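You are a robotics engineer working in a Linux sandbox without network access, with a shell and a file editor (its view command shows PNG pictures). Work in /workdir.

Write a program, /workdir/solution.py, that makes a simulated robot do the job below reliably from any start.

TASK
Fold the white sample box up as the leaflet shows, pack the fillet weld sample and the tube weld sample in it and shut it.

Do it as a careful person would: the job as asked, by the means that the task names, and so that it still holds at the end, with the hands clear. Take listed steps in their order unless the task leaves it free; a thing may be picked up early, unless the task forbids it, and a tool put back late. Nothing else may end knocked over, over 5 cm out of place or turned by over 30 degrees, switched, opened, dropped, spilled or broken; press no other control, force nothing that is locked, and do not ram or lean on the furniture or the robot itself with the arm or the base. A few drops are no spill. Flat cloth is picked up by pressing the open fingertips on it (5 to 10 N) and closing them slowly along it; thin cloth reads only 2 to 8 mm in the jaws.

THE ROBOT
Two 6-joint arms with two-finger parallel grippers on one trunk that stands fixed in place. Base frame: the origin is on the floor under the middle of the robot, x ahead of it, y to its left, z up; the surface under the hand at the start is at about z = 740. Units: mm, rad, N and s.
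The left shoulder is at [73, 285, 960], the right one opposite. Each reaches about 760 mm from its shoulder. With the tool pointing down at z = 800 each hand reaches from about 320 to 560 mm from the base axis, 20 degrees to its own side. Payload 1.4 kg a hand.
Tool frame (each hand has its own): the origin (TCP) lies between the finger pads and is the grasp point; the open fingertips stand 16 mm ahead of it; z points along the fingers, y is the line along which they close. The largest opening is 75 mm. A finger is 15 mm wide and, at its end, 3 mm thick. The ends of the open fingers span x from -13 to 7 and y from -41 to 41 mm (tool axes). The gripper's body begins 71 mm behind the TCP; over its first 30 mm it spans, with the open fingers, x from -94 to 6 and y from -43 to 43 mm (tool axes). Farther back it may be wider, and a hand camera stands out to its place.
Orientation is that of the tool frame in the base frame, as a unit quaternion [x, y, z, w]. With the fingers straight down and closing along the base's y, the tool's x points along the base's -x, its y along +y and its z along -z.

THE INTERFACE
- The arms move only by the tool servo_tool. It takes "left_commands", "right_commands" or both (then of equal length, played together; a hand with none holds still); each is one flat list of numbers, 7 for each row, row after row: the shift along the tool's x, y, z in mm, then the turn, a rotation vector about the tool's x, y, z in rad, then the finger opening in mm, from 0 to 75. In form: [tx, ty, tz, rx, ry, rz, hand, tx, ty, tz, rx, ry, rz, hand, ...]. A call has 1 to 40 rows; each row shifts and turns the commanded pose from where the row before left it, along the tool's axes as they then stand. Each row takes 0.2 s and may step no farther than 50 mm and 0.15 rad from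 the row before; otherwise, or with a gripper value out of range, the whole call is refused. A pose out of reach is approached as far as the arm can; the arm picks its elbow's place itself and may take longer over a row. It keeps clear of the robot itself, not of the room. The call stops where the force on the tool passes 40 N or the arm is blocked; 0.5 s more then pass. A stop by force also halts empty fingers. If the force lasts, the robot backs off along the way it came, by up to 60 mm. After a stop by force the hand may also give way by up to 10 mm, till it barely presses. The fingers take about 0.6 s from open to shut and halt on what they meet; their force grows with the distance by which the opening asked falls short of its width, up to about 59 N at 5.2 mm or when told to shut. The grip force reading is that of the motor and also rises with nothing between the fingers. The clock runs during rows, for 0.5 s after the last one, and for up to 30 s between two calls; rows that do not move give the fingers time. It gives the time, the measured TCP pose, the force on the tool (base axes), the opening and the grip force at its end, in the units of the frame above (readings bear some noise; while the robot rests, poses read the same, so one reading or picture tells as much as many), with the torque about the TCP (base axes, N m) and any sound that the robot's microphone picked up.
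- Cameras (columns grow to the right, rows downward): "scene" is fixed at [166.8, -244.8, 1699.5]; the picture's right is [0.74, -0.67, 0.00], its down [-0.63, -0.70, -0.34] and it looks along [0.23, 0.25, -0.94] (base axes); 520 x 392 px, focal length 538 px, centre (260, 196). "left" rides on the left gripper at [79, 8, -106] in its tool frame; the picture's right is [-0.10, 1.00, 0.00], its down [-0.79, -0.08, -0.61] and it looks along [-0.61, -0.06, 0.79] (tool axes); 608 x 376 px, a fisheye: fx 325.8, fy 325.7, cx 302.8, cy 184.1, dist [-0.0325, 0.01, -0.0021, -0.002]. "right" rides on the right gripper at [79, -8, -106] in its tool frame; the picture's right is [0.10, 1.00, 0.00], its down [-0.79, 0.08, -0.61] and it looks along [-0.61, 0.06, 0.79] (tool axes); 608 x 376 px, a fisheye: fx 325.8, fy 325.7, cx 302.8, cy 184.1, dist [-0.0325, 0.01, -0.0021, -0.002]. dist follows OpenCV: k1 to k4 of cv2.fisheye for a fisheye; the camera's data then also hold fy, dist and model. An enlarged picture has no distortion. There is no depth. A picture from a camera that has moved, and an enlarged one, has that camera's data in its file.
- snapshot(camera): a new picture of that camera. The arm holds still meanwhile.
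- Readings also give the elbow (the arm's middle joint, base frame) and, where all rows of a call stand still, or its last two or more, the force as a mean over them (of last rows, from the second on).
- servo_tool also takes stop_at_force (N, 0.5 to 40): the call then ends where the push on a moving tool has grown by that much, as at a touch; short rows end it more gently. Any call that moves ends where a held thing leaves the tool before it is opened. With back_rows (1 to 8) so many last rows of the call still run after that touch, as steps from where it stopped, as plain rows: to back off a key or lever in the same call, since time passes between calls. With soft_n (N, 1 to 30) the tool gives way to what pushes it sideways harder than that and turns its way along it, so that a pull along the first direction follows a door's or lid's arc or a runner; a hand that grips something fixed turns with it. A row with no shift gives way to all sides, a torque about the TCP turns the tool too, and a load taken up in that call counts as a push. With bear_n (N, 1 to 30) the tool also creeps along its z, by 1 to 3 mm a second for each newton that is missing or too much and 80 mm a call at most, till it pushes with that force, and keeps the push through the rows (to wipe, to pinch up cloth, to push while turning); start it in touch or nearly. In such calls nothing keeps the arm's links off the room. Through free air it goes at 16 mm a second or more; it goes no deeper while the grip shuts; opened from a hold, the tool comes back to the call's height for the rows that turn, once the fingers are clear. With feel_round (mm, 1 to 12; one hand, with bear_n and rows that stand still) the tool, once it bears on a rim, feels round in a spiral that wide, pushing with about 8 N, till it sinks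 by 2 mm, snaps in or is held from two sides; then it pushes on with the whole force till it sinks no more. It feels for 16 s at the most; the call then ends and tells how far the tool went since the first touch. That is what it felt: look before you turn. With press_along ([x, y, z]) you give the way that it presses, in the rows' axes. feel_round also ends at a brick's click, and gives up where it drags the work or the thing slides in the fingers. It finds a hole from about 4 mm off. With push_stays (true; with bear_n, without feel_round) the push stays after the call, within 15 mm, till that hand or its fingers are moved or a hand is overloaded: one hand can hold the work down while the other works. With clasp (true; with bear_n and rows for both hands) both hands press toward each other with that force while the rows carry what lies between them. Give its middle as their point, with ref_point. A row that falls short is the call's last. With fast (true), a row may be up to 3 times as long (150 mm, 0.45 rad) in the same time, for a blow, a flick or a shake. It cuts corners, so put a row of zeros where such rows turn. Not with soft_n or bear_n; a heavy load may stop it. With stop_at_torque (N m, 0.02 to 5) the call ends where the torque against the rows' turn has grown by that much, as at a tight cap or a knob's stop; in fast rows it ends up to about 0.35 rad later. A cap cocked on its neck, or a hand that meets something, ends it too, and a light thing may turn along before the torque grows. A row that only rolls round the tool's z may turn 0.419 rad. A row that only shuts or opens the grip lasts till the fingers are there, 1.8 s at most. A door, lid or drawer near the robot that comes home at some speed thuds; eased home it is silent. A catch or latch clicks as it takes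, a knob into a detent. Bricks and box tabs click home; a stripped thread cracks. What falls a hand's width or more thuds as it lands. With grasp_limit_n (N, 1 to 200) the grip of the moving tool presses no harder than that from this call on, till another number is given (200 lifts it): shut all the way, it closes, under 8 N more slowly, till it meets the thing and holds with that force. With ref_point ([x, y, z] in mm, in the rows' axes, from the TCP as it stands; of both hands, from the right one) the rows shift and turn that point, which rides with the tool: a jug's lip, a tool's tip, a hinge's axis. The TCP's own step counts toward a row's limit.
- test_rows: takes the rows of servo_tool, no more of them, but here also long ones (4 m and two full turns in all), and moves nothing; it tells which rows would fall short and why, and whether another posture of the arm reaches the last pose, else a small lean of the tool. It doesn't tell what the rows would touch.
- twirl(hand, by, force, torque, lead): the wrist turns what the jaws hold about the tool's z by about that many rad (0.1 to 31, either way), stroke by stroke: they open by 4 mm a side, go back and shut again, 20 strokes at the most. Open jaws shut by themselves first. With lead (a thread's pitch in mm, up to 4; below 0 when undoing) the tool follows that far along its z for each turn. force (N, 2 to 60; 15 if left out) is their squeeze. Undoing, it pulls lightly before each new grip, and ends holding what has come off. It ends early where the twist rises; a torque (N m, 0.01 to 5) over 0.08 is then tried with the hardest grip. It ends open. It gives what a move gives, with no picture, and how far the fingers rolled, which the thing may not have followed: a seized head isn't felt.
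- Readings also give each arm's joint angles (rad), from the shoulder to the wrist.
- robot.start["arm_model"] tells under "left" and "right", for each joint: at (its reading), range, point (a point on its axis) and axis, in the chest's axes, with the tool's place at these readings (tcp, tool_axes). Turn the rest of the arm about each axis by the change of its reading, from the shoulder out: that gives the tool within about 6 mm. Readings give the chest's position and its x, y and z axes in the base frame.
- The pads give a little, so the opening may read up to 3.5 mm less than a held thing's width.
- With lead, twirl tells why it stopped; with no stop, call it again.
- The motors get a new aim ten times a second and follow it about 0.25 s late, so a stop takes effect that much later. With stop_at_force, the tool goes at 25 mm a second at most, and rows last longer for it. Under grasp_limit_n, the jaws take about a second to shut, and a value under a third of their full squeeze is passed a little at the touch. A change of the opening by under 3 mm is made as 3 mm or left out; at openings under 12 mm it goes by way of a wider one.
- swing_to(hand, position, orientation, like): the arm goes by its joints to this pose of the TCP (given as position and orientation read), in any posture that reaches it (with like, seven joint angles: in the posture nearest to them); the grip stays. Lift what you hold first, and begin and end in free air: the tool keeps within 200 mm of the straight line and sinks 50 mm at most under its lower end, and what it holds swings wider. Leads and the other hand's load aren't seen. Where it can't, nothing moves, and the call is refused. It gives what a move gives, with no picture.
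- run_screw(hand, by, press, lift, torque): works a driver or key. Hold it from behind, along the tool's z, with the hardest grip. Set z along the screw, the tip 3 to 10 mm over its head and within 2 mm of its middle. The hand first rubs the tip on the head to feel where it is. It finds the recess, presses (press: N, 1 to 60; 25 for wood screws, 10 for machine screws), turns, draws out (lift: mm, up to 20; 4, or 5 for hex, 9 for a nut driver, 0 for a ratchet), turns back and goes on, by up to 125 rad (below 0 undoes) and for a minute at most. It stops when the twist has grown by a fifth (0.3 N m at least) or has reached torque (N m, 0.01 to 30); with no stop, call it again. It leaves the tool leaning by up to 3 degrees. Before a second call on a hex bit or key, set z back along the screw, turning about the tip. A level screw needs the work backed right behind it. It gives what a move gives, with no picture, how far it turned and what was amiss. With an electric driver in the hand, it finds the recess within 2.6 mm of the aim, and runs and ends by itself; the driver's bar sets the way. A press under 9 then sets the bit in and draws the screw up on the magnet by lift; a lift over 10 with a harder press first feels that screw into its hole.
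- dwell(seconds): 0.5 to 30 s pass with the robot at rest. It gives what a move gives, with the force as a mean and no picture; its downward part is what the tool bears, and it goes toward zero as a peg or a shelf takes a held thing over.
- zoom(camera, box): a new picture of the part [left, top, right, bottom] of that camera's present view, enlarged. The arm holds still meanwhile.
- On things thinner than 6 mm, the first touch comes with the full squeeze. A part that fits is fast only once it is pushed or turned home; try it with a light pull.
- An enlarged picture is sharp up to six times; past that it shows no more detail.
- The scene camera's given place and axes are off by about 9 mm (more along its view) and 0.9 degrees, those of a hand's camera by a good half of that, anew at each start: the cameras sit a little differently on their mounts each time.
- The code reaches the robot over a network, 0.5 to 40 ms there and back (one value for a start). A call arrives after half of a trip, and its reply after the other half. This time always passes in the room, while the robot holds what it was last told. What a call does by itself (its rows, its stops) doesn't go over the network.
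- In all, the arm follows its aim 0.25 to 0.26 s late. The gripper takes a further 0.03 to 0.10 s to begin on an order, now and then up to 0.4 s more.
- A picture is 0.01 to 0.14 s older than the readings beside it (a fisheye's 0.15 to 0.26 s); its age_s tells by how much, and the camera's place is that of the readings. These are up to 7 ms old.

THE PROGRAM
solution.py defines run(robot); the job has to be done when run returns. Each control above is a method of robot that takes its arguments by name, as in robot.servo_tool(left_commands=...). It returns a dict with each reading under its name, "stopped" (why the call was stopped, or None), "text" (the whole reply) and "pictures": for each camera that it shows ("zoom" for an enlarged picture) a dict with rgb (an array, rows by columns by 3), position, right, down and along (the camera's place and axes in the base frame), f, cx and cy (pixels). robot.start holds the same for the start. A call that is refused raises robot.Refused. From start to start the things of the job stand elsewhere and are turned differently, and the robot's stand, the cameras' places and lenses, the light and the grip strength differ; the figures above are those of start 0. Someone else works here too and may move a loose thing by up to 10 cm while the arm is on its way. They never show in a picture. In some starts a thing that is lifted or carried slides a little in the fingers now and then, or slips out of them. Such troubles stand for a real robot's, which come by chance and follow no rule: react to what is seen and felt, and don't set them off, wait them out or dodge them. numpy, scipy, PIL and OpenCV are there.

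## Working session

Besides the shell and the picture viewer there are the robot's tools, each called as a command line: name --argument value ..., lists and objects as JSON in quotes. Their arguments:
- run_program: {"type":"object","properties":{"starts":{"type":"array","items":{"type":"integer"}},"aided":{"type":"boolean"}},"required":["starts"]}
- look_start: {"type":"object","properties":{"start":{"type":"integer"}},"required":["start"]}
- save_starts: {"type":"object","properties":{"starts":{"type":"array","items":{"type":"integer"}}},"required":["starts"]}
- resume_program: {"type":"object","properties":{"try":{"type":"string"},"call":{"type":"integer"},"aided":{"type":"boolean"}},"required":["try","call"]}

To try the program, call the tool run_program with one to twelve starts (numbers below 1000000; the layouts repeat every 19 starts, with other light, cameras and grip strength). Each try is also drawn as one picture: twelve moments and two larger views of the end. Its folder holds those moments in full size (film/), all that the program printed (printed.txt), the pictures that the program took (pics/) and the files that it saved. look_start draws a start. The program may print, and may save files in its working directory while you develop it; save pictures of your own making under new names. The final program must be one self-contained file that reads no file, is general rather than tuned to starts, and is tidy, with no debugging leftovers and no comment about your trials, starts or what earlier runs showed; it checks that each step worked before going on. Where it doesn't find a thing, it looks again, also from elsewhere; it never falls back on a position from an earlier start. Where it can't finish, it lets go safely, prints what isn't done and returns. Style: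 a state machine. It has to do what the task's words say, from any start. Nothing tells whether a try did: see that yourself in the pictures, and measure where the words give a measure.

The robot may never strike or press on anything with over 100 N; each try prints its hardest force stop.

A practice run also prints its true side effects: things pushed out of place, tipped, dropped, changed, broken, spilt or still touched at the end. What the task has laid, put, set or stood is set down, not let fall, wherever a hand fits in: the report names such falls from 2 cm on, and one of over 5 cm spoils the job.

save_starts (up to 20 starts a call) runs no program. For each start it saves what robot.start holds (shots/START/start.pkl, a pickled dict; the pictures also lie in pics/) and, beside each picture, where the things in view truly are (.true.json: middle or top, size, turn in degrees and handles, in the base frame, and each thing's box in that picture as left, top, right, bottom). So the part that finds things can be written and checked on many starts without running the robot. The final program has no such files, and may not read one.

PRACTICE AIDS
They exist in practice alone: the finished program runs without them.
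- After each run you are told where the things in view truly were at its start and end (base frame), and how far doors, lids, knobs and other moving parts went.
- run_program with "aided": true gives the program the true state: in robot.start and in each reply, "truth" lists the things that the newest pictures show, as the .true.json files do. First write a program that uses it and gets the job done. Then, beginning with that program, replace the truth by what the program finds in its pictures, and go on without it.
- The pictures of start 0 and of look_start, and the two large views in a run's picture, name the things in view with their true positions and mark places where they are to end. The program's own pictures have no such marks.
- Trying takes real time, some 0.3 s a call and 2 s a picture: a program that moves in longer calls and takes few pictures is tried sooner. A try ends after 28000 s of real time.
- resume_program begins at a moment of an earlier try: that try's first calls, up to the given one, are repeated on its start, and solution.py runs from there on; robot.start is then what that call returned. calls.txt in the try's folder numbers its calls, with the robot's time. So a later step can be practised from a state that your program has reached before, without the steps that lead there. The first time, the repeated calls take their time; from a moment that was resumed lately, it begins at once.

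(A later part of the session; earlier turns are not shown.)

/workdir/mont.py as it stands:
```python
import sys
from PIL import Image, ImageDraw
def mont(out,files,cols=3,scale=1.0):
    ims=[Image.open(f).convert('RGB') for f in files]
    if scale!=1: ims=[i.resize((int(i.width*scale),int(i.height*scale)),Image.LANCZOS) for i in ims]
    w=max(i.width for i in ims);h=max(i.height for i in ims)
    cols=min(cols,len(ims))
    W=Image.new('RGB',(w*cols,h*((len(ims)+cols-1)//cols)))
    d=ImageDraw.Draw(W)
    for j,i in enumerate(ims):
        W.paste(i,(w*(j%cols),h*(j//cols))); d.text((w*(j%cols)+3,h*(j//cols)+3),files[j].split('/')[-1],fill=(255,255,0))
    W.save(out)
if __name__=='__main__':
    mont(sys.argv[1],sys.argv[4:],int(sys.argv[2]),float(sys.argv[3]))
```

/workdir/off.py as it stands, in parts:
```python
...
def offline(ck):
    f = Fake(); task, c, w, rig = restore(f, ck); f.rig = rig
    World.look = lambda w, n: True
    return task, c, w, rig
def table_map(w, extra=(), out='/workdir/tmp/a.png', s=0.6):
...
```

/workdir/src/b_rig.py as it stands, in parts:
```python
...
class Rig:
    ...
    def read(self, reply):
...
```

run_program --starts '[13,15,16,17,18,14]' --aided true

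```text
start 13: the program ran to its end; ended at 1126 s after 631 calls; force stops 0; side effects: none; picture: runs/097_start13/film.png
truly, at the start (base frame, mm): white sample box middle [450.0, 164.0, 741.0], turned -28.0 degrees; fillet weld sample middle [539.0, -214.0, 749.0], turned 129.0 degrees; white sample box inside top [451.0, 166.0, 743.0], turned -28.0 degrees; tube weld sample middle [302.0, -114.0, 751.0], turned 162.0 degrees; large ball finial middle [446.0, 670.0, 766.0], turned -90.0 degrees; white sample box inner wall middle [367.0, 10.0, 741.0], turned to -0.0 degrees (shut 90.0, open 0.0); large ball finial middle [446.0, 740.0, 766.0], turned -90.0 degrees; white sample box wall top middle [382.0, 38.0, 741.0], turned to -0.0 degrees (shut 90.0, open 0.0); white sample box left lid wing middle [472.0, 402.0, 741.0], turned to 0.0 degrees (shut 90.0, open 0.0); small ball finial middle [516.0, 670.0, 760.0], turned -90.0 degrees; white sample box front wall middle [397.0, 67.0, 741.0], turned to -0.0 degrees (shut 90.0, open 0.0); white sample box left front ear middle [306.0, 120.0, 741.0], turned to -0.0 degrees (shut 90.0, open 0.0); white sample box left back ear middle [409.0, 309.0, 741.0], turned to 0.0 degrees (shut 90.0, open 0.0); small ball finial middle [516.0, 740.0, 760.0], turned -90.0 degrees; white sample box right front ear middle [492.0, 19.0, 741.0], turned to -0.0 degrees (shut 90.0, open 0.0); small ball finial middle [581.0, 705.0, 760.0], turned -90.0 degrees
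truly, at the end (base frame, mm): white sample box middle [402.0, -196.0, 741.0], turned -3.0 degrees; fillet weld sample middle [368.0, -186.0, 752.0], turned -93.0 degrees; white sample box inside top [402.0, -194.0, 743.0], turned -3.0 degrees; tube weld sample middle [432.0, -191.0, 754.0], turned -92.0 degrees; white sample box wall top middle [398.0, -274.0, 800.0], turned to 82.2 degrees (shut 90.0, open 0.0); white sample box front wall middle [397.0, -277.0, 771.0], turned to 89.6 degrees (shut 90.0, open 0.0); white sample box inner wall middle [398.0, -270.0, 772.0], turned to 97.0 degrees (shut 90.0, open 0.0); white sample box left side middle [325.0, -192.0, 771.0], turned to 88.8 degrees (shut 90.0, open 0.0); white sample box left back ear middle [358.0, -114.0, 771.0], turned to 88.6 degrees (shut 90.0, open 0.0); white sample box right side middle [477.0, -199.0, 771.0], turned to 91.3 degrees (shut 90.0, open 0.0); white sample box right back ear middle [452.0, -120.0, 770.0], turned to 91.1 degrees (shut 90.0, open 0.0); white sample box lid flap middle [413.0, 35.0, 898.0], turned to 61.6 degrees (shut 90.0, open 0.0); white sample box left lid wing middle [339.0, -19.0, 836.0], turned to 91.0 degrees (shut 90.0, open 0.0); white sample box back wall middle [407.0, -87.0, 752.0], turned to 20.1 degrees (shut 90.0, open 0.0); white sample box lid middle [411.0, -8.0, 818.0], turned to 27.6 degrees (shut 90.0, open 0.0); white sample box right lid wing middle [482.0, -26.0, 836.0], turned to 90.9 degrees (shut 90.0, open 0.0)
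truly, parts that move: white sample box inner wall turns from 90 (shut) to 0 (open) degrees: -0 at the start, -0 to 114.2 on the way, 97 at the end; white sample box wall top turns from 90 (shut) to 0 (open) degrees: -0 at the start, -0.2 to 98.4 on the way, 82.2 at the end; white sample box left lid wing turns from 90 (shut) to 0 (open) degrees: 0 at the start, 0 to 172 on the way, 91 at the end; white sample box front wall turns from 90 (shut) to 0 (open) degrees: -0 at the start, -0 to 90.5 on the way, 89.6 at the end; white sample box left front ear turns from 90 (shut) to 0 (open) degrees: -0 at the start, -43.9 to 172 on the way, 89.6 at the end; white sample box left back ear turns from 90 (shut) to 0 (open) degrees: 0 at the start, -34.5 to 172 on the way, 88.6 at the end; white sample box right front ear turns from 90 (shut) to 0 (open) degrees: -0 at the start, -75.9 to 172 on the way, 89.6 at the end; white sample box left side turns from 90 (shut) to 0 (open) degrees: -0 at the start, -0 to 150.8 on the way, 88.8 at the end

start 15: the program ran to its end; ended at 470 s after 325 calls; force stops 0; side effects: none; picture: runs/097_start15/film.png
truly, at the start (base frame, mm): white sample box middle [432.0, 170.0, 741.0], turned -17.0 degrees; fillet weld sample middle [362.0, -130.0, 749.0], turned -110.0 degrees; white sample box inside top [432.0, 172.0, 743.0], turned -17.0 degrees; tube weld sample middle [561.0, -171.0, 751.0], turned 179.0 degrees; white sample box left side middle [331.0, 201.0, 741.0], turned to -0.0 degrees (shut 90.0, open 0.0); white sample box left front ear middle [300.0, 98.0, 741.0], turned to -0.0 degrees (shut 90.0, open 0.0); white sample box front wall middle [400.0, 64.0, 741.0], turned to -0.0 degrees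 (shut 90.0, open 0.0); white sample box left back ear middle [362.0, 304.0, 741.0], turned to 0.0 degrees (shut 90.0, open 0.0); white sample box wall top middle [390.0, 33.0, 741.0], turned to -0.0 degrees (shut 90.0, open 0.0); white sample box back wall middle [464.0, 276.0, 741.0], turned to -0.0 degrees (shut 90.0, open 0.0); white sample box inner wall middle [381.0, 3.0, 741.0], turned to -0.0 degrees (shut 90.0, open 0.0); white sample box right side middle [533.0, 139.0, 741.0], turned to -0.0 degrees (shut 90.0, open 0.0); white sample box right front ear middle [502.0, 37.0, 741.0], turned to -0.0 degrees (shut 90.0, open 0.0); white sample box right back ear middle [564.0, 242.0, 741.0], turned to 0.0 degrees (shut 90.0, open 0.0); white sample box left lid wing middle [406.0, 408.0, 741.0], turned to 0.0 degrees (shut 90.0, open 0.0); white sample box lid middle [495.0, 377.0, 741.0], turned to 0.0 degrees (shut 90.0, open 0.0)
truly, at the end (base frame, mm): white sample box middle [356.0, 150.0, 742.0], turned -30.0 degrees; fillet weld sample middle [362.0, -130.0, 749.0], turned -110.0 degrees; white sample box inside top [357.0, 151.0, 743.0], turned -30.0 degrees; tube weld sample middle [561.0, -171.0, 751.0], turned 179.0 degrees; white sample box left back ear middle [318.0, 295.0, 742.0], turned to 0.1 degrees (shut 90.0, open 0.0); white sample box left lid wing middle [382.0, 387.0, 742.0], turned to 0.0 degrees (shut 90.0, open 0.0); white sample box left side middle [264.0, 202.0, 742.0], turned to 0.0 degrees (shut 90.0, open 0.0); white sample box back wall middle [411.0, 246.0, 742.0], turned to 0.0 degrees (shut 90.0, open 0.0); white sample box lid middle [463.0, 338.0, 742.0], turned to -0.0 degrees (shut 90.0, open 0.0); white sample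 box right back ear middle [489.0, 192.0, 770.0], turned to -35.3 degrees (shut 90.0, open 0.0); white sample box right side middle [424.0, 112.0, 771.0], turned to 88.5 degrees (shut 90.0, open 0.0); white sample box left front ear middle [212.0, 108.0, 742.0], turned to 0.0 degrees (shut 90.0, open 0.0); white sample box lid flap middle [512.0, 425.0, 741.0], turned to 0.0 degrees (shut 90.0, open 0.0); white sample box right lid wing middle [547.0, 294.0, 742.0], turned to 0.0 degrees (shut 90.0, open 0.0); white sample box front wall middle [302.0, 53.0, 742.0], turned to 0.0 degrees (shut 90.0, open 0.0); white sample box wall top middle [286.0, 25.0, 742.0], turned to -0.0 degrees (shut 90.0, open 0.0)
truly, parts that move: white sample box left side turns from 90 (shut) to 0 (open) degrees: -0 at the start, -0 to 5.8 on the way, 0 at the end; white sample box left front ear turns from 90 (shut) to 0 (open) degrees: -0 at the start, -0 to -0 on the way, 0 at the end; white sample box front wall turns from 90 (shut) to 0 (open) degrees: -0 at the start, -0 to -0 on the way, 0 at the end; white sample box left back ear turns from 90 (shut) to 0 (open) degrees: 0 at the start, 0 to 0.1 on the way, 0.1 at the end; white sample box wall top turns from 90 (shut) to 0 (open) degrees: -0 at the start, -0 to -0 on the way, -0 at the end; white sample box back wall turns from 90 (shut) to 0 (open) degrees: -0 at the start, -0 to -0 on the way, 0 at the end; white sample box inner wall turns from 90 (shut) to 0 (open) degrees: -0 at the start, -0 to -0 on the way, -0 at the end; white sample box right side turns from 90 (shut) to 0 (open) degrees: -0 at the start, -0 to 160.2 on the way, 88.5 at the end

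start 16: the program ran to its end; ended at 1335 s after 757 calls; force stops 1, the hardest at 40 N; side effects: none; picture: runs/097_start16/film.png
truly, at the start (base frame, mm): white sample box middle [273.0, 34.0, 741.0], turned 1.0 degrees; fillet weld sample middle [423.0, -137.0, 749.0], turned 90.0 degrees; white sample box inside top [273.0, 35.0, 743.0], turned 1.0 degrees; tube weld sample middle [556.0, -212.0, 751.0], turned 86.0 degrees; white sample box back wall middle [271.0, 144.0, 741.0], turned to -0.0 degrees (shut 90.0, open 0.0); white sample box right side middle [379.0, 35.0, 741.0], turned to -0.0 degrees (shut 90.0, open 0.0); white sample box right back ear middle [377.0, 143.0, 741.0], turned to 0.0 degrees (shut 90.0, open 0.0); white sample box left side middle [168.0, 32.0, 741.0], turned to -0.0 degrees (shut 90.0, open 0.0); white sample box inner wall middle [276.0, -142.0, 741.0], turned to -0.0 degrees (shut 90.0, open 0.0); white sample box left back ear middle [166.0, 139.0, 741.0], turned to 0.0 degrees (shut 90.0, open 0.0); white sample box front wall middle [275.0, -77.0, 741.0], turned to -0.0 degrees (shut 90.0, open 0.0); white sample box right front ear middle [381.0, -72.0, 741.0], turned to -0.0 degrees (shut 90.0, open 0.0); white sample box lid middle [270.0, 250.0, 741.0], turned to 0.0 degrees (shut 90.0, open 0.0); white sample box wall top middle [276.0, -110.0, 741.0], turned to -0.0 degrees (shut 90.0, open 0.0); white sample box right lid wing middle [364.0, 255.0, 741.0], turned to 0.0 degrees (shut 90.0, open 0.0); white sample box left front ear middle [170.0, -76.0, 741.0], turned to -0.0 degrees (shut 90.0, open 0.0)
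truly, at the end (base frame, mm): white sample box wall top middle [380.0, -207.0, 800.0], turned to 84.8 degrees (shut 90.0, open 0.0); white sample box left front ear middle [333.0, -207.0, 771.0], turned to 89.6 degrees (shut 90.0, open 0.0); white sample box front wall middle [380.0, -210.0, 771.0], turned to 89.5 degrees (shut 90.0, open 0.0); white sample box inner wall middle [380.0, -203.0, 771.0], turned to 94.4 degrees (shut 90.0, open 0.0); white sample box lid flap middle [380.0, -198.0, 772.0], turned to 86.8 degrees (shut 90.0, open 0.0); white sample box left side middle [303.0, -128.0, 771.0], turned to 89.4 degrees (shut 90.0, open 0.0); white sample box left lid wing middle [308.0, -124.0, 776.0], turned to 90.8 degrees (shut 90.0, open 0.0); white sample box lid middle [380.0, -121.0, 798.0], turned to 93.1 degrees (shut 90.0, open 0.0); white sample box right side middle [457.0, -128.0, 771.0], turned to 89.4 degrees (shut 90.0, open 0.0); white sample box back wall middle [380.0, -45.0, 771.0], turned to 87.9 degrees (shut 90.0, open 0.0); large ball finial middle [396.0, 620.0, 766.0], turned -90.0 degrees; small ball finial middle [466.0, 620.0, 760.0], turned -90.0 degrees; large ball finial middle [396.0, 690.0, 766.0], turned -90.0 degrees; small ball finial middle [466.0, 690.0, 760.0], turned -90.0 degrees
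truly, parts that move: white sample box back wall turns from 90 (shut) to 0 (open) degrees: -0 at the start, -0.4 to 90.5 on the way, 87.9 at the end; white sample box right side turns from 90 (shut) to 0 (open) degrees: -0 at the start, -0 to 160.8 on the way, 89.4 at the end; white sample box right back ear turns from 90 (shut) to 0 (open) degrees: 0 at the start, -76.6 to 172 on the way, 89.6 at the end; white sample box left side turns from 90 (shut) to 0 (open) degrees: -0 at the start, -0 to 161.7 on the way, 89.4 at the end; white sample box inner wall turns from 90 (shut) to 0 (open) degrees: -0 at the start, -0 to 112.7 on the way, 94.4 at the end; white sample box left back ear turns from 90 (shut) to 0 (open) degrees: 0 at the start, -78.9 to 172 on the way, 89.6 at the end; white sample box front wall turns from 90 (shut) to 0 (open) degrees: -0 at the start, -0 to 90.5 on the way, 89.5 at the end; white sample box right front ear turns from 90 (shut) to 0 (open) degrees: -0 at the start, -76.6 to 172 on the way, 90.8 at the end

start 17: the program ran to its end; ended at 1095 s after 602 calls; force stops 0; side effects: none; picture: runs/097_start17/film.png
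truly, at the start (base frame, mm): white sample box middle [407.0, 29.0, 741.0], turned -34.0 degrees; fillet weld sample middle [578.0, -155.0, 749.0], turned 5.0 degrees; white sample box inside top [408.0, 31.0, 743.0], turned -34.0 degrees; tube weld sample middle [533.0, -257.0, 751.0], turned -30.0 degrees; white sample box left side middle [319.0, 88.0, 741.0], turned to -0.0 degrees (shut 90.0, open 0.0); white sample box left back ear middle [379.0, 178.0, 741.0], turned to 0.0 degrees (shut 90.0, open 0.0); white sample box left front ear middle [259.0, -1.0, 741.0], turned to -0.0 degrees (shut 90.0, open 0.0); white sample box back wall middle [469.0, 121.0, 741.0], turned to -0.0 degrees (shut 90.0, open 0.0); white sample box front wall middle [345.0, -63.0, 741.0], turned to -0.0 degrees (shut 90.0, open 0.0); white sample box wall top middle [327.0, -89.0, 741.0], turned to -0.0 degrees (shut 90.0, open 0.0); white sample box inner wall middle [309.0, -116.0, 741.0], turned to -0.0 degrees (shut 90.0, open 0.0); white sample box right side middle [495.0, -30.0, 741.0], turned to -0.0 degrees (shut 90.0, open 0.0); white sample box left lid wing middle [451.0, 264.0, 741.0], turned to 0.0 degrees (shut 90.0, open 0.0); white sample box right back ear middle [555.0, 60.0, 741.0], turned to 0.0 degrees (shut 90.0, open 0.0); white sample box right front ear middle [434.0, -119.0, 741.0], turned to -0.0 degrees (shut 90.0, open 0.0); white sample box lid middle [528.0, 209.0, 741.0], turned to 0.0 degrees (shut 90.0, open 0.0)
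truly, at the end (base frame, mm): white sample box wall top middle [394.0, -170.0, 800.0], turned to 83.8 degrees (shut 90.0, open 0.0); white sample box front wall middle [394.0, -173.0, 771.0], turned to 89.5 degrees (shut 90.0, open 0.0); white sample box lid flap middle [394.0, -162.0, 776.0], turned to 88.0 degrees (shut 90.0, open 0.0); white sample box inner wall middle [394.0, -166.0, 772.0], turned to 95.5 degrees (shut 90.0, open 0.0); white sample box left lid wing middle [319.0, -91.0, 777.0], turned to 89.9 degrees (shut 90.0, open 0.0); white sample box left side middle [314.0, -95.0, 771.0], turned to 89.2 degrees (shut 90.0, open 0.0); white sample box lid middle [391.0, -85.0, 800.0], turned to 91.8 degrees (shut 90.0, open 0.0); large ball finial middle [446.0, 520.0, 766.0], turned -90.0 degrees; white sample box right side middle [468.0, -89.0, 771.0], turned to 89.2 degrees (shut 90.0, open 0.0); small ball finial middle [516.0, 520.0, 760.0], turned -90.0 degrees; large ball finial middle [446.0, 590.0, 766.0], turned -90.0 degrees; white sample box left back ear middle [341.0, -16.0, 771.0], turned to 90.3 degrees (shut 90.0, open 0.0); white sample box back wall middle [388.0, -9.0, 771.0], turned to 87.9 degrees (shut 90.0, open 0.0); small ball finial middle [516.0, 590.0, 760.0], turned -90.0 degrees; small ball finial middle [581.0, 555.0, 760.0], turned -90.0 degrees
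truly, parts that move: white sample box left side turns from 90 (shut) to 0 (open) degrees: -0 at the start, -0 to 150.8 on the way, 89.2 at the end; white sample box left back ear turns from 90 (shut) to 0 (open) degrees: 0 at the start, -34.9 to 172 on the way, 90.3 at the end; white sample box left front ear turns from 90 (shut) to 0 (open) degrees: -0 at the start, -43.9 to 172 on the way, 89.6 at the end; white sample box back wall turns from 90 (shut) to 0 (open) degrees: -0 at the start, -1.7 to 90.5 on the way, 87.9 at the end; white sample box front wall turns from 90 (shut) to 0 (open) degrees: -0 at the start, -1.1 to 90.5 on the way, 89.5 at the end; white sample box wall top turns from 90 (shut) to 0 (open) degrees: -0 at the start, -0.1 to 96.2 on the way, 83.8 at the end; white sample box inner wall turns from 90 (shut) to 0 (open) degrees: -0 at the start, -0 to 110 on the way, 95.5 at the end; white sample box right side turns from 90 (shut) to 0 (open) degrees: -0 at the start, -0 to 160.6 on the way, 89.2 at the end

start 18: the program ran to its end; ended at 1336 s after 755 calls; force stops 0; side effects: none; picture: runs/097_start18/film.png
truly, at the start (base frame, mm): white sample box middle [331.0, 35.0, 741.0], turned 31.0 degrees; fillet weld sample middle [466.0, -269.0, 749.0], turned -62.0 degrees; white sample box inside top [330.0, 37.0, 743.0], turned 31.0 degrees; tube weld sample middle [259.0, -338.0, 751.0], turned -129.0 degrees; white sample box left front ear middle [295.0, -111.0, 741.0], turned to -0.0 degrees (shut 90.0, open 0.0); white sample box left side middle [240.0, -19.0, 741.0], turned to -0.0 degrees (shut 90.0, open 0.0); white sample box back wall middle [275.0, 130.0, 741.0], turned to -0.0 degrees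 (shut 90.0, open 0.0); white sample box left back ear middle [186.0, 74.0, 741.0], turned to 0.0 degrees (shut 90.0, open 0.0); white sample box inner wall middle [421.0, -115.0, 741.0], turned to -0.0 degrees (shut 90.0, open 0.0); white sample box wall top middle [404.0, -88.0, 741.0], turned to -0.0 degrees (shut 90.0, open 0.0); white sample box front wall middle [388.0, -60.0, 741.0], turned to -0.0 degrees (shut 90.0, open 0.0); white sample box right side middle [422.0, 89.0, 741.0], turned to -0.0 degrees (shut 90.0, open 0.0); white sample box right back ear middle [367.0, 182.0, 741.0], turned to 0.0 degrees (shut 90.0, open 0.0); white sample box lid middle [221.0, 221.0, 741.0], turned to 0.0 degrees (shut 90.0, open 0.0); white sample box left lid wing middle [138.0, 176.0, 741.0], turned to 0.0 degrees (shut 90.0, open 0.0); white sample box right front ear middle [477.0, -4.0, 741.0], turned to -0.0 degrees (shut 90.0, open 0.0)
truly, at the end (base frame, mm): white sample box wall top middle [413.0, -252.0, 800.0], turned to 82.2 degrees (shut 90.0, open 0.0); white sample box front wall middle [413.0, -255.0, 771.0], turned to 89.6 degrees (shut 90.0, open 0.0); white sample box inner wall middle [413.0, -248.0, 772.0], turned to 97.0 degrees (shut 90.0, open 0.0); white sample box lid flap middle [413.0, -243.0, 771.0], turned to 86.3 degrees (shut 90.0, open 0.0); white sample box left side middle [336.0, -174.0, 771.0], turned to 90.1 degrees (shut 90.0, open 0.0); white sample box left lid wing middle [341.0, -169.0, 775.0], turned to 90.2 degrees (shut 90.0, open 0.0); white sample box lid middle [413.0, -166.0, 797.0], turned to 93.6 degrees (shut 90.0, open 0.0); large ball finial middle [346.0, 520.0, 766.0], turned -90.0 degrees; small ball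 finial middle [416.0, 520.0, 760.0], turned -90.0 degrees; white sample box right side middle [489.0, -173.0, 771.0], turned to 90.0 degrees (shut 90.0, open 0.0); white sample box back wall middle [413.0, -91.0, 771.0], turned to 87.9 degrees (shut 90.0, open 0.0); large ball finial middle [346.0, 590.0, 766.0], turned -90.0 degrees; small ball finial middle [416.0, 590.0, 760.0], turned -90.0 degrees; small ball finial middle [481.0, 555.0, 760.0], turned -90.0 degrees
truly, parts that move: white sample box left front ear turns from 90 (shut) to 0 (open) degrees: -0 at the start, -32.4 to 172 on the way, 89.6 at the end; white sample box left side turns from 90 (shut) to 0 (open) degrees: -0 at the start, -0 to 150 on the way, 90.1 at the end; white sample box back wall turns from 90 (shut) to 0 (open) degrees: -0 at the start, -1.8 to 90.5 on the way, 87.9 at the end; white sample box left back ear turns from 90 (shut) to 0 (open) degrees: 0 at the start, -40.6 to 172 on the way, 89.5 at the end; white sample box inner wall turns from 90 (shut) to 0 (open) degrees: -0 at the start, -0 to 109.8 on the way, 97 at the end; white sample box wall top turns from 90 (shut) to 0 (open) degrees: -0 at the start, -0.2 to 97.2 on the way, 82.2 at the end; white sample box front wall turns from 90 (shut) to 0 (open) degrees: -0 at the start, -0 to 90.5 on the way, 89.6 at the end; white sample box right side turns from 90 (shut) to 0 (open) degrees: -0 at the start, -0 to 160 on the way, 90 at the end

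start 14: the program ran to its end; ended at 1246 s after 704 calls; force stops 0; side effects: none; picture: runs/097_start14/film.png
truly, at the start (base frame, mm): white sample box middle [320.0, 123.0, 741.0], turned 47.0 degrees; fillet weld sample middle [470.0, -144.0, 749.0], turned 115.0 degrees; white sample box inside top [319.0, 124.0, 743.0], turned 47.0 degrees; tube weld sample middle [522.0, -62.0, 751.0], turned 93.0 degrees; white sample box back wall middle [239.0, 198.0, 741.0], turned to -0.0 degrees (shut 90.0, open 0.0); white sample box right side middle [392.0, 201.0, 741.0], turned to -0.0 degrees (shut 90.0, open 0.0); white sample box right back ear middle [313.0, 274.0, 741.0], turned to 0.0 degrees (shut 90.0, open 0.0); white sample box left side middle [249.0, 46.0, 741.0], turned to -0.0 degrees (shut 90.0, open 0.0); white sample box left back ear middle [170.0, 119.0, 741.0], turned to 0.0 degrees (shut 90.0, open 0.0); white sample box front wall middle [402.0, 48.0, 741.0], turned to -0.0 degrees (shut 90.0, open 0.0); white sample box lid middle [162.0, 270.0, 741.0], turned to 0.0 degrees (shut 90.0, open 0.0); white sample box right front ear middle [471.0, 127.0, 741.0], turned to -0.0 degrees (shut 90.0, open 0.0); white sample box right lid wing middle [223.0, 342.0, 741.0], turned to 0.0 degrees (shut 90.0, open 0.0); white sample box wall top middle [425.0, 26.0, 741.0], turned to -0.0 degrees (shut 90.0, open 0.0); white sample box left front ear middle [328.0, -28.0, 741.0], turned to -0.0 degrees (shut 90.0, open 0.0); white sample box left lid wing middle [95.0, 203.0, 741.0], turned to 0.0 degrees (shut 90.0, open 0.0)
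truly, at the end (base frame, mm): white sample box middle [506.0, -177.0, 741.0], turned 39.0 degrees; fillet weld sample middle [528.0, -152.0, 752.0], turned 128.0 degrees; white sample box inside top [505.0, -176.0, 743.0], turned 39.0 degrees; tube weld sample middle [476.0, -193.0, 754.0], turned 128.0 degrees; white sample box wall top middle [555.0, -239.0, 800.0], turned to 82.9 degrees (shut 90.0, open 0.0); white sample box inner wall middle [552.0, -236.0, 772.0], turned to 96.4 degrees (shut 90.0, open 0.0); white sample box front wall middle [557.0, -241.0, 771.0], turned to 89.6 degrees (shut 90.0, open 0.0); white sample box left side middle [446.0, -225.0, 771.0], turned to 89.4 degrees (shut 90.0, open 0.0); white sample box right side middle [565.0, -129.0, 771.0], turned to 90.0 degrees (shut 90.0, open 0.0); white sample box left back ear middle [422.0, -148.0, 771.0], turned to 95.9 degrees (shut 90.0, open 0.0); white sample box right back ear middle [494.0, -87.0, 770.0], turned to 91.1 degrees (shut 90.0, open 0.0); white sample box back wall middle [437.0, -91.0, 741.0], turned to -0.0 degrees (shut 90.0, open 0.0); leaflet middle [454.0, 464.0, 873.0], turned -56.0 degrees; white sample box left lid wing middle [312.0, -50.0, 764.0], turned to 90.0 degrees (shut 90.0, open 0.0); white sample box lid middle [371.0, -8.0, 741.0], turned to 0.0 degrees (shut 90.0, open 0.0); white sample box right lid wing middle [425.0, 39.0, 764.0], turned to 90.4 degrees (shut 90.0, open 0.0)
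truly, parts that move: white sample box back wall turns from 90 (shut) to 0 (open) degrees: -0 at the start, -0.7 to 3.5 on the way, -0 at the end; white sample box right side turns from 90 (shut) to 0 (open) degrees: -0 at the start, -0 to 153.5 on the way, 90 at the end; white sample box right back ear turns from 90 (shut) to 0 (open) degrees: 0 at the start, -53.5 to 172 on the way, 91.1 at the end; white sample box left side turns from 90 (shut) to 0 (open) degrees: -0 at the start, -0 to 150 on the way, 89.4 at the end; white sample box left back ear turns from 90 (shut) to 0 (open) degrees: 0 at the start, -40.8 to 172 on the way, 95.9 at the end; white sample box front wall turns from 90 (shut) to 0 (open) degrees: -0 at the start, -1.4 to 90.5 on the way, 89.6 at the end; white sample box lid turns from 90 (shut) to 0 (open) degrees: 0 at the start, -0.7 to 0.2 on the way, 0 at the end; white sample box right front ear turns from 90 (shut) to 0 (open) degrees: -0 at the start, -44.8 to 172 on the way, 89.6 at the end
```

```bash
cd /workdir; cat sm.sh; for s in 13 15 14; do echo == $s; grep -av '^  look\|^   \.\|^   &' runs/097_start$s/log.txt | tail -22 | cut -c1-230; done
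```

```text
#!/bin/bash
# short summary of the last N runs: states on one line, troubles
cd /workdir
for r in $(ls -dt runs/*|head -${1:-1}|sort); do echo "## $r"; grep "^STATE\|TROUBLE\|!! call\|^END\|SHUNT\|DRAG\|Error" $r/log.txt | grep -v "left the tool" | python3 -c "
import sys,re
out=''
for l in sys.stdin:
    l=l.strip()
    if l.startswith('STATE'):
        p=l.split(); out+=' %s:%s'%(p[1],' '.join(p[4:]).replace('fold_side ','').replace('turn_ear ','t.').replace('squash_ear ','q.').replace('back ear','be').replace('front ear','fe').replace('fold ','').replace('_front','').replace('_lid',''))
    elif 'SHUNT' in l: out+='>'
    elif 'DRAG' in l: out+='~'
    elif 'click' in l: out+='(click)'
    else: out+='\n   '+re.sub(r'::.*stopped in.*','',l).replace('servo_tool ','')[:150]+'\n'
print(out.replace('\n\n','\n'))"; done
== 13
  = be+=91 be-=89 B=20 L=28 fl=62 box=402,-196,741,-3,0 | est 
STATE 607 t1100 cpu152 shut_lid
   !! call 609 servo_tool None :: the right forearm leant on something, up to 9 N
   !! call 611 servo_tool stopped in row 3 (right hand): the arm was blocked; the commanded pose is now the measured one :: the right forearm leant on something, up to 15 N | stopped in row 3 (right hand): the arm was blocked; the
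 TROUBLE 611 the right hand was stopped at its work: stopped in row 3 (right hand): the arm was blocked; the commanded pose is now the measured one
STATE 611 t1108 cpu153 shut_lid
   !! call 613 servo_tool stopped in row 3 (right hand): the arm was blocked; the commanded pose is now the measured one :: the right forearm leant on something, up to 13 N | stopped in row 3 (right hand): the arm was blocked; the
 TROUBLE 613 the right hand was stopped on its way: stopped in row 3 (right hand): the arm was blocked; the commanded pose is now the measured one
STATE 613 t1110 cpu153 shut_lid
   !! call 615 servo_tool None :: the right forearm leant on something, up to 6 N
   !! call 617 servo_tool stopped in row 5 (right hand): the arm was blocked; the commanded pose is now the measured one :: the right forearm leant on something, up to 29 N | stopped in row 5 (right hand): the arm was blocked; the
 TROUBLE 617 the right hand was stopped at its work: stopped in row 5 (right hand): the arm was blocked; the commanded pose is now the measured one
   !! call 619 servo_tool None :: the right forearm leant on something, up to 4 N
STATE 619 t1114 cpu154 shut_lid
   !! call 621 servo_tool None :: the right forearm leant on something, up to 12 N
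   !! call 623 servo_tool stopped in row 4 (right hand): the arm was blocked; the commanded pose is now the measured one :: the right forearm leant on something, up to 22 N | stopped in row 4 (right hand): the arm was blocked; the
 TROUBLE 623 the right hand was stopped at its work: stopped in row 4 (right hand): the arm was blocked; the commanded pose is now the measured one
STATE 623 t1117 cpu154 shut_lid
   !! call 625 servo_tool None :: the right forearm leant on something, up to 14 N
   !! call 627 servo_tool stopped in row 4 (right hand): the arm was blocked; the commanded pose is now the measured one :: the right forearm leant on something, up to 16 N | stopped in row 4 (right hand): the arm was blocked; the
 TROUBLE 627 the right hand was stopped at its work: stopped in row 4 (right hand): the arm was blocked; the commanded pose is now the measured one
END t1126 cpu155 shut lid failed (the right hand was stopped at its work: stopped in row 4 (right hand): the arm was blocked; the commanded pose is now the measured one) S+=91 S-=89 be+=91 be-=89 fe+=90 fe-=90 F=90 T=82 I=97 B=20 
== 15
  =  | est S-=2
STATE 158 t240 cpu40 fold_side side-
 job 162 l z[  2   0 -10] x[  2 -10   0] hold [  5 -30] z[  0   0 -10] 
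   under: S-=6 | rise [-1 -2 -1] S-=0 | top [  8  15 -10] presses 1 
  = box=356,150,741,-29,0 | est 
STATE 190 t282 cpu43 fold_side side-
 job 194 l z[  2   0 -10] x[  2 -10   0] hold [  5 -30] z[  0   0 -10] 
   under: S-=4 | rise [-4 -2 -2] S-=0 | top [  8  15 -10] presses 1 
  =  | est 
STATE 223 t324 cpu46 fold_side side-
 job 227 l z[  2   0 -10] x[  2 -10   0] hold [  5 -30] z[  0   0 -10] 
   under: S-=5 | rise [-3 -3 -1] S-=0 | top [  9  16 -10] presses 1 
  =  | est 
STATE 256 t366 cpu49 fold_side side-
 job 260 l z[  2   0 -10] x[  2 -10   0] hold [  5 -30] z[  0   0 -10] 
   under: S-=5 | rise [ 0 -2  0] S-=0 | top [  8  16 -10] presses 1 
  =  | est 
STATE 288 t407 cpu52 fold_side side-
 job 292 l z[  2   0 -10] x[  2 -10   0] hold [  5 -30] z[  0   0 -10] 
   under: S-=6 | rise [-4 -3 -2] S-=0 | top [  8  16 -10] presses 1 box=356,150,741,-30,0
  =  | est 
END t470 cpu66 fold side failed S+=88 be+=-35 box=356,150,742,-30,0
== 14
   !! call 674 servo_tool None :: the right forearm leant on something, up to 27 N | hardest press of base, trunk or arm so far: 41 N
   !! call 676 servo_tool stopped in row 8 (right hand): the arm was blocked (forearm on something outside); the commanded pose is now the measured one :: the right forearm leant on something, up to 40 N | hardest press of base, t
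 TROUBLE 676 the right hand was stopped at its work: stopped in row 8 (right hand): the arm was blocked (forearm on something outside); the commanded pose is now the measured one
STATE 676 t1216 cpu160 raise_lid
   !! call 678 servo_tool None :: the right forearm leant on something, up to 18 N | hardest press of base, trunk or arm so far: 41 N
   !! call 680 servo_tool None :: the right forearm leant on something, up to 38 N | hardest press of base, trunk or arm so far: 41 N
   !! call 681 servo_tool stopped in row 3 (right hand): the arm was blocked; the commanded pose is now the measured one :: the right forearm leant on something, up to 38 N | hardest press of base, trunk or arm so far: 41 N | stop
   !! call 683 servo_tool None :: hardest press of base, trunk or arm so far: 41 N
 job 685 l z[-1 -5 -9] x[-10   1   1] hold [-25 -78] z[ 3  5 -8] 
   !! call 686 servo_tool stopped in row 3 (right hand): the arm was blocked; the commanded pose is now the measured one :: the right forearm leant on something, up to 49 N | hardest press of base, trunk or arm so far: 41 N | stop
 TROUBLE 686 the left hand was stopped at its work: stopped in row 3 (right hand): the arm was blocked; the commanded pose is now the measured one
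   !! call 687 servo_tool None :: the right forearm leant on something, up to 6 N | hardest press of base, trunk or arm so far: 41 N
   !! call 689 servo_tool None :: hardest press of base, trunk or arm so far: 41 N
   !! call 691 servo_tool None :: hardest press of base, trunk or arm so far: 41 N
   !! call 693 servo_tool None :: hardest press of base, trunk or arm so far: 41 N
   !! call 696 servo_tool None :: hardest press of base, trunk or arm so far: 41 N
  = box=506,-177,741,39,0 | est 
STATE 697 t1238 cpu164 raise_lid
   !! call 699 servo_tool None :: hardest press of base, trunk or arm so far: 41 N
   !! call 701 servo_tool stopped in row 4 (right hand): the arm was blocked (forearm on something outside); the commanded pose is now the measured one :: the right forearm leant on something, up to 33 N | hardest press of base, t
 TROUBLE 701 the right hand was stopped on its way: stopped in row 4 (right hand): the arm was blocked (forearm on something outside); the commanded pose is now the measured one
END t1245 cpu165 raise lid failed (the right hand was stopped on its way: stopped in row 4 (right hand): the arm was blocked (forearm on something outside); the commanded pose is now the measured one) S+=90 S-=89 be+=91 be-=96 fe+
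```

```bash
cd /workdir && ls runs/097_start13/film runs/097_start14/film | head -40; grep -av '^  look' runs/097_start13/log.txt | grep -an -B14 -m1 'leant' | cut -c1-200; grep -av '^  look' runs/097_start14/log.txt | grep -an -B10 -m1 'leant' | cut -c1-200
```

```text
runs/097_start13/film:
00_0s.png
01_29s.png
02_68s.png
03_108s.png
04_158s.png
05_242s.png
06_397s.png
07_557s.png
08_725s.png
09_849s.png
10_993s.png
11_1126s.png

runs/097_start14/film:
00_0s.png
01_28s.png
02_76s.png
03_117s.png
04_192s.png
05_269s.png
06_429s.png
07_599s.png
08_740s.png
09_884s.png
10_1097s.png
11_1246s.png
67- job 471 r z[  2   0 -10] x[ -2 -10   0] hold [ 40 280] z[-3 -5 -8] 
68-   under: w-=6 box=397,-177,742,0,0 | rise [-4  0  3] w-=50 | top [0 2 0]  w-=172
69-  = w-=91 | est w-=91
70-STATE 490 t916 cpu134 fold flap
71- job 504 l z[  0  -2 -10] x[-10   2   0] hold [  0 180] z[  0   3 -10] 
72-   under: fl=9 box=397,-177,741,0,0 | rise [-2 -6  3] fl=69 box=397,-177,742,0,0 | top [ -1 -12  -3]  fl=146 box=397,-177,741,0,0
73-  = fl=75 box=397,-177,742,0,0 | est fl=76
74-STATE 524 t966 cpu136 raise_lid
75- job 536 l z[ 0 -6 -8] x[-10   0   0] hold [  0 -78] z[ 0  5 -8] 
76-   under: fe-=91 L=3 box=397,-177,741,0,0 | rise   | top [-1 -6 -5]  L=31
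77-  = L=10 | est B=4 L=13
78-STATE 548 t1003 cpu138 shut_lid
79- job 552 l z[ 0 -7 -7] x[-10   0   0] hold [  0 -78] z[ 0  5 -8] 
80-   . l tip [ -2.5   2.5 129.6] w 0 miss [ 2  5 -2] felt [ 0  1 -1] | B=90 L=49
81:   !! call 556 servo_tool None :: the right forearm leant on something, up to 14 N
87- SHUNT [ 504.4 -173.3   38.4]
88-  -> box=506,-177,741,39,0
89- job 604 r z[  2   0 -10] x[ 2 10  0] hold [ 15 280] z[-5 -3 -8] 
90-   under: w-=9 box=506,-177,742,39,0 | rise [ 7 -3  7] w-=70 | top [-2 -3 -1]  w-=172 box=506,-177,741,39,0
91-  = w-=90 box=506,-177,742,39,0 | est w-=90
92-STATE 624 t1140 cpu155 fold flap
93- job 638 l z[  0  -2 -10] x[-10  -2   0] hold [  0 180] z[  3   2 -10] 
94-   under: fl=13 | rise [ 1 -4  2] fl=65 | top [  4 -14   3]  fl=140
95-  = fl=72 | est fl=74
96-STATE 657 t1189 cpu157 raise_lid
97:   !! call 662 servo_tool None :: the right forearm leant on something, up to 14 N
```

```bash
cd /workdir && python3 mont.py tmp/a.png 2 1.0 runs/097_start13/film/11_1126s.png runs/097_start14/film/11_1246s.png && python3 -c "
from PIL import Image; print(Image.open('tmp/a.png').size)"; grep -a -A8 'STATE 548' runs/097_start13/log.txt | cut -c1-200;  grep -a -A12 '!! call 556' runs/097_start13/log.txt | cut -c1-200; grep -a -A8 'STATE 657' runs/097_start14/log.txt | cut -c1-200
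```

```text
(1280, 400)
STATE 548 t1003 cpu138 shut_lid
  look 551 l 0.75/192 err [-2 -3  0] T+3 I-3 L+3 
 job 552 l z[ 0 -7 -7] x[-10   0   0] hold [  0 -78] z[ 0  5 -8] 
   . l tip [ -2.5   2.5 129.6] w 0 miss [ 2  5 -2] felt [ 0  1 -1] | B=90 L=49
   !! call 556 servo_tool None :: the right forearm leant on something, up to 14 N
   . r tip [-18.  -89.   89.9] w 0 miss [ 17 -26   4] felt [  1 -15  14] | fe-=90
   !! call 557 servo_tool None :: the right forearm leant on something, up to 13 N
   . l tip [ -2.5  -8.9 112.3] w 0 miss [ 2  2 -5] felt [ 1 -1 -2] | L=60 box=397,-179,741,-1,0
   !! call 558 servo_tool None :: the right forearm leant on something, up to 15 N
   !! call 556 servo_tool None :: the right forearm leant on something, up to 14 N
   . r tip [-18.  -89.   89.9] w 0 miss [ 17 -26   4] felt [  1 -15  14] | fe-=90
   !! call 557 servo_tool None :: the right forearm leant on something, up to 13 N
   . l tip [ -2.5  -8.9 112.3] w 0 miss [ 2  2 -5] felt [ 1 -1 -2] | L=60 box=397,-179,741,-1,0
   !! call 558 servo_tool None :: the right forearm leant on something, up to 15 N
   . l tip [ -2.   -8.4 111.6] w 0 miss [ 2  2 -4] felt [ 1 -2 -4] | 
   !! call 559 servo_tool None :: the right forearm leant on something, up to 15 N
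   . l tip [ -2.   -8.3 110.6] w 0 miss [ 2  2 -3] felt [ 1 -1 -5] | 
   !! call 560 servo_tool None :: the right forearm leant on something, up to 14 N
   . r tip [-12.7 -69.   73.5] w 0 miss [12  0 15] felt [0 1 6] | L=61 fl=100 box=402,-178,741,1,0
   & l tip [  3.5 -11.5 110.2] w 0 miss [-4  2 -9] felt [ 0 -2 -3] | fl=108 box=403,-180,741,1,0
   & r tip [-11.5 -65.1  69.8] w 0 miss [11 -3  9] felt [0 1 4] | 
   & l tip [  3.9 -14.5 106.4] w 0 miss [ -4   1 -13] felt [ 0 -3 -4] | L=63 fl=109 box=404,-181,741,1,0
STATE 657 t1189 cpu157 raise_lid
   !! call 662 servo_tool None :: the right forearm leant on something, up to 14 N
  look 663 r 0.90/151 err [-4 -1  0] be++3 be-+4 T+3 
   !! call 664 servo_tool stopped in row 8 (right hand): the arm was blocked (forearm on something outside); the commanded pose is now the measured one :: the right forearm leant on something, up to 3
 TROUBLE 664 the right hand was stopped at its work: stopped in row 8 (right hand): the arm was blocked (forearm on something outside); the commanded pose is now the measured one
STATE 664 t1205 cpu159 raise_lid
   !! call 666 servo_tool None :: the right forearm leant on something, up to 16 N | hardest press of base, trunk or arm so far: 37 N
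  look 667 r 0.90/152 err [-3 -2  0] be++3 be-+4 T+3 
   !! call 668 servo_tool stopped in row 8 (right hand): the arm was blocked (forearm on something outside); the commanded pose is now the measured one :: the right forearm leant on something, up to 4
```

View /workdir/tmp/a.png

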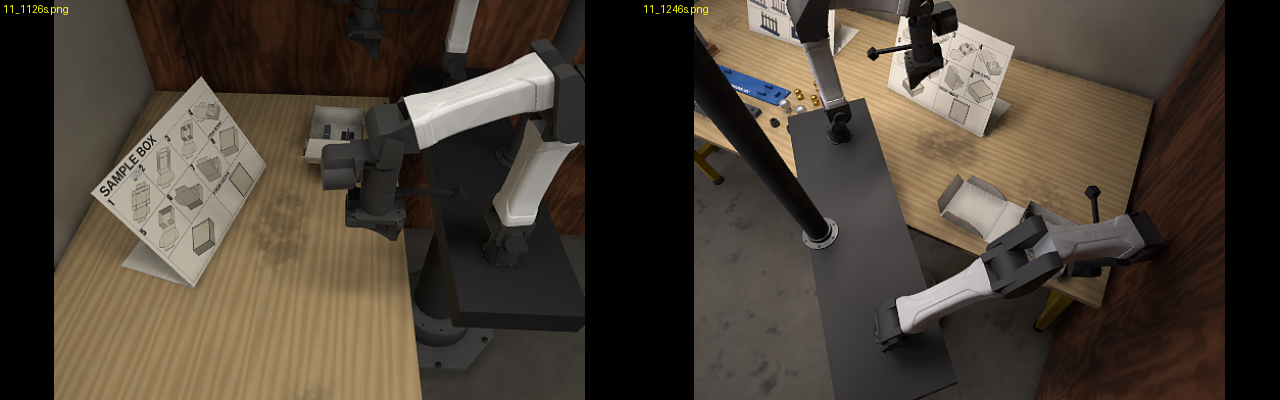

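```bash
cd /workdir && cat src/e_table.py; grep -n "clutter\|table\." src/e_world.py; cat t53.py
```

```text
CELL = 10.0
VOXELS = np.stack(np.meshgrid(np.arange(150, 861, CELL), np.arange(-640, 641, CELL), TABLE + np.arange(0, 301, 25), indexing='ij'), -1)


def on_table(x, y, degrees, height=0.0):
    return pose(about(UP, degrees), (x, y, height))


class Kind:
    """A kind of weld sample: its size, the height of the face that shows, how thick it is where it is gripped, and how far over the table."""

    def __init__(self, name, size, face, thickness, clearance, blots=()):
        self.name, self.size, self.thickness, self.clearance, self.blots = name, np.array(size, float), thickness, clearance, blots
        self.faces = [CUBE * self.size * [0.5, 0.5, 0] + face * UP]
        self.flanks = [CUBE * [*self.size[:2] / 2, face / 2] + face / 2 * UP]


KINDS = [Kind('fillet weld sample', (80, 40, 18), 3.0, 3.0, 6.0, [CUBE * (40, 3, 7.5) + 10.5 * UP]),
         Kind('tube weld sample', (90, 20, 20), 20.0, 20.0, 4.0)]


class Sample:
    """A weld sample that was seen, with its pose and how well its shape fitted."""

    def __init__(self, kind, T, score=0.0):
        self.kind, self.T, self.score = kind, T, score

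    def moved(self, T):
        return Sample(self.kind, T @ self.T)

    def points(self):
        return apply(self.T, np.array([(x, y, 1.0) for x in np.linspace(-0.5, 0.5, 7) for y in (-0.5, 0, 0.5)]) * self.kind.size)

    def distance(self, other):
        return np.linalg.norm(self.T[:2, 3] - other.T[:2, 3])


def steel_evidence(view, card):
    """Above zero where a picture is as blue as the samples' upper faces, which are bluer than card."""
    on_card = (cv2.dilate(card, np.ones((7, 7))) > 0) & (view.usable > 0)
    card_tone = np.percentile(view.pale[on_card], 65) if on_card.any() else 0.0
    return np.clip((view.pale - np.where(on_card, max(card_tone, 0.4) + 0.1, 0.24)) / 0.08, -1, 1)


def spot_samples(view, C, card, steel):
    """The samples that show in a view."""
    found = []
    _, _, stats, centres = cv2.connectedComponentsWithStats((steel * view.usable > 0).astype(np.uint8))
    for area, centre in zip(stats[1:, 4], centres[1:]):
        ray = C[:3, :3] @ view.cam.rays(centre)
        distance = (TABLE + 10 - C[2, 3]) / min(ray[2], -0.01)
        if ray[2] > -0.35 or not 450 < area * distance ** 2 / view.cam.f.prod() / -ray[2] < 5000:
            continue
        for kind in KINDS:
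            best = (0, *(C[:2, 3] + distance * ray[:2]), 0.0)
            for reach, turns, cell in ((26, np.arange(0, 180, 12), 2.0), (6, np.arange(-9, 10, 1.5), 1.0)):
                best = best_places(view, C, steel, kind.faces, np.array(best[1:3]), reach, best[3] + np.radians(turns), cell, 7,
                                   kind.flanks, kind.blots)[0]
            found.append(Sample(kind, pose(p=CARD * sample(card, centre) * UP) @ box_pose(best[1:]), best[0]))
    samples = []
    for new in sorted(found, key=lambda new: -new.score):
        if new.score > 0.6 and all(new.distance(old) > 32 for old in samples):
            samples.append(new)
    return samples


class Table:
    """The table's top and what stands on it: room through which a camera has seen wood is free."""

    def __init__(self):
        self.free = np.zeros(VOXELS.shape[:3], bool)
        self.wood, self.other, self.roomy, self.top, self.taken = np.zeros((5, *VOXELS.shape[:2]), np.uint8)
        self.obstacles = np.zeros((0, 3))

    def carve(self, view, C, known, samples):
        """Takes in a view, in which known marks the box."""
        Q = apply(inv(C), VOXELS)
        uv, known, square = view.cam.pixels(Q), cv2.dilate(known, np.ones((9, 9))) > 0, np.ones((3, 3))

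        def shows(mask, level=slice(None)):
            return (Q[:, :, level, 2] > 40) & (sample(cv2.erode(mask * view.usable, square), uv[:, :, level]) > 0.99)

        free = shows(view.wood | known)
        for thing in samples:
            free[np.linalg.norm(VOXELS[..., :2] - thing.T[:2, 3], axis=-1) < 72] = True
        self.free |= free
        self.roomy |= ndimage.binary_erosion(free[..., 0], square)
        self.wood |= shows(view.wood, 0)
        self.other |= shows(~view.wood & ~known, 0)
        ground = cv2.morphologyEx(self.wood & ~self.other, cv2.MORPH_OPEN, square)
        if ground.any():
            self.top = cv2.fillConvexPoly(0 * ground, cv2.convexHull(cv2.findNonZero(ground)), 1)
        self.taken = cv2.erode(self.top, square, iterations=2) & self.other & ~self.roomy
        footing = cv2.morphologyEx(self.taken * ~self.free[..., 0], cv2.MORPH_OPEN, square)
        blocked = np.logical_and.accumulate(~self.free, -1) & (footing[..., None] > 0)
        skin = blocked & ~ndimage.binary_erosion(blocked, np.ones((5, 5, 1)))
        self.obstacles = VOXELS[::2, ::2][skin[::2, ::2]] + 12 * UP

    def cells(self, points):
        index = np.round((points[..., :2] - VOXELS[0, 0, 0, :2]) / CELL).astype(int)
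        return tuple(np.moveaxis(np.clip(index, 0, np.array(self.top.shape) - 1), -1, 0))

    def depth(self, points):
        """How far points are inside the table's edges."""
        return CELL * ndimage.distance_transform_edt(self.top)[self.cells(points)]

    def gap(self, points, samples=()):
        """How far points are from anything that stands on the table, and from these samples."""
        taken = self.taken > 0
        for thing in samples:
            taken[self.cells(thing.points())] = True
        return CELL * ndimage.distance_transform_edt(~taken)[self.cells(points)]
112:    def clutter(self):
113:        return np.vstack([self.table.obstacles] + [thing.points() for thing in self.loose])
132:        """What it costs to slide the box to these places close by other things; infinite where it would meet one or leave the table."""
138:        gap = np.minimum(self.table.gap(points).min(-1), self.table.gap(points[..., outline[:, 2] < 30, :], self.loose).min(-1))
139:        depth = self.table.depth(way)
318:        """The samples in a camera's last picture; the list of loose ones is brought up to date. A survey also maps the table."""
336:            self.table.carve(view, C, card, [thing for thing in loose if thing.score > SURE])
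exec(open('/workdir/off.py').read())
task,c,w,rig=offline(sys.argv[1]); table_map(w); print(w.belief.x[:3]*[1,1,57.3], {k:round(v) for k,v in w.angles.items()}, [(t.kind.name,t.T[:2,3].round(),round(t.score,2)) for t in w.loose])
```

```bash
cd /workdir && cat > t57.py <<'E'
exec(open('/workdir/off.py').read())
ims=[]
for ck in sys.argv[1:]:
    task,c,w,rig=offline(ck); im=table_map(w,out=None,s=0.36); cv2.putText(im,ck,(5,15),0,0.5,(0,255,255)); ims.append(im)
while len(ims)%3: ims.append(0*ims[0])
cv2.imwrite('/workdir/tmp/a.png',np.vstack([np.hstack(ims[i:i+3]) for i in range(0,len(ims),3)]))
E
python3 t57.py 097_start13/end 097_start14/end 097_start15/end 097_start16/end 097_start17/end 097_start18/end; ls shots/0 shots/0/pics; python3 mont.py tmp/b.png 5 0.62 $(for i in $(seq 0 18); do ls shots/$i/pics/*scene.png; done)
```

```text
shots/0:
pics
start.pkl

shots/0/pics:
000_left.json
000_left.png
000_left.true.json
000_right.json
000_right.png
000_right.true.json
000_scene.json
000_scene.png
000_scene.true.json
```

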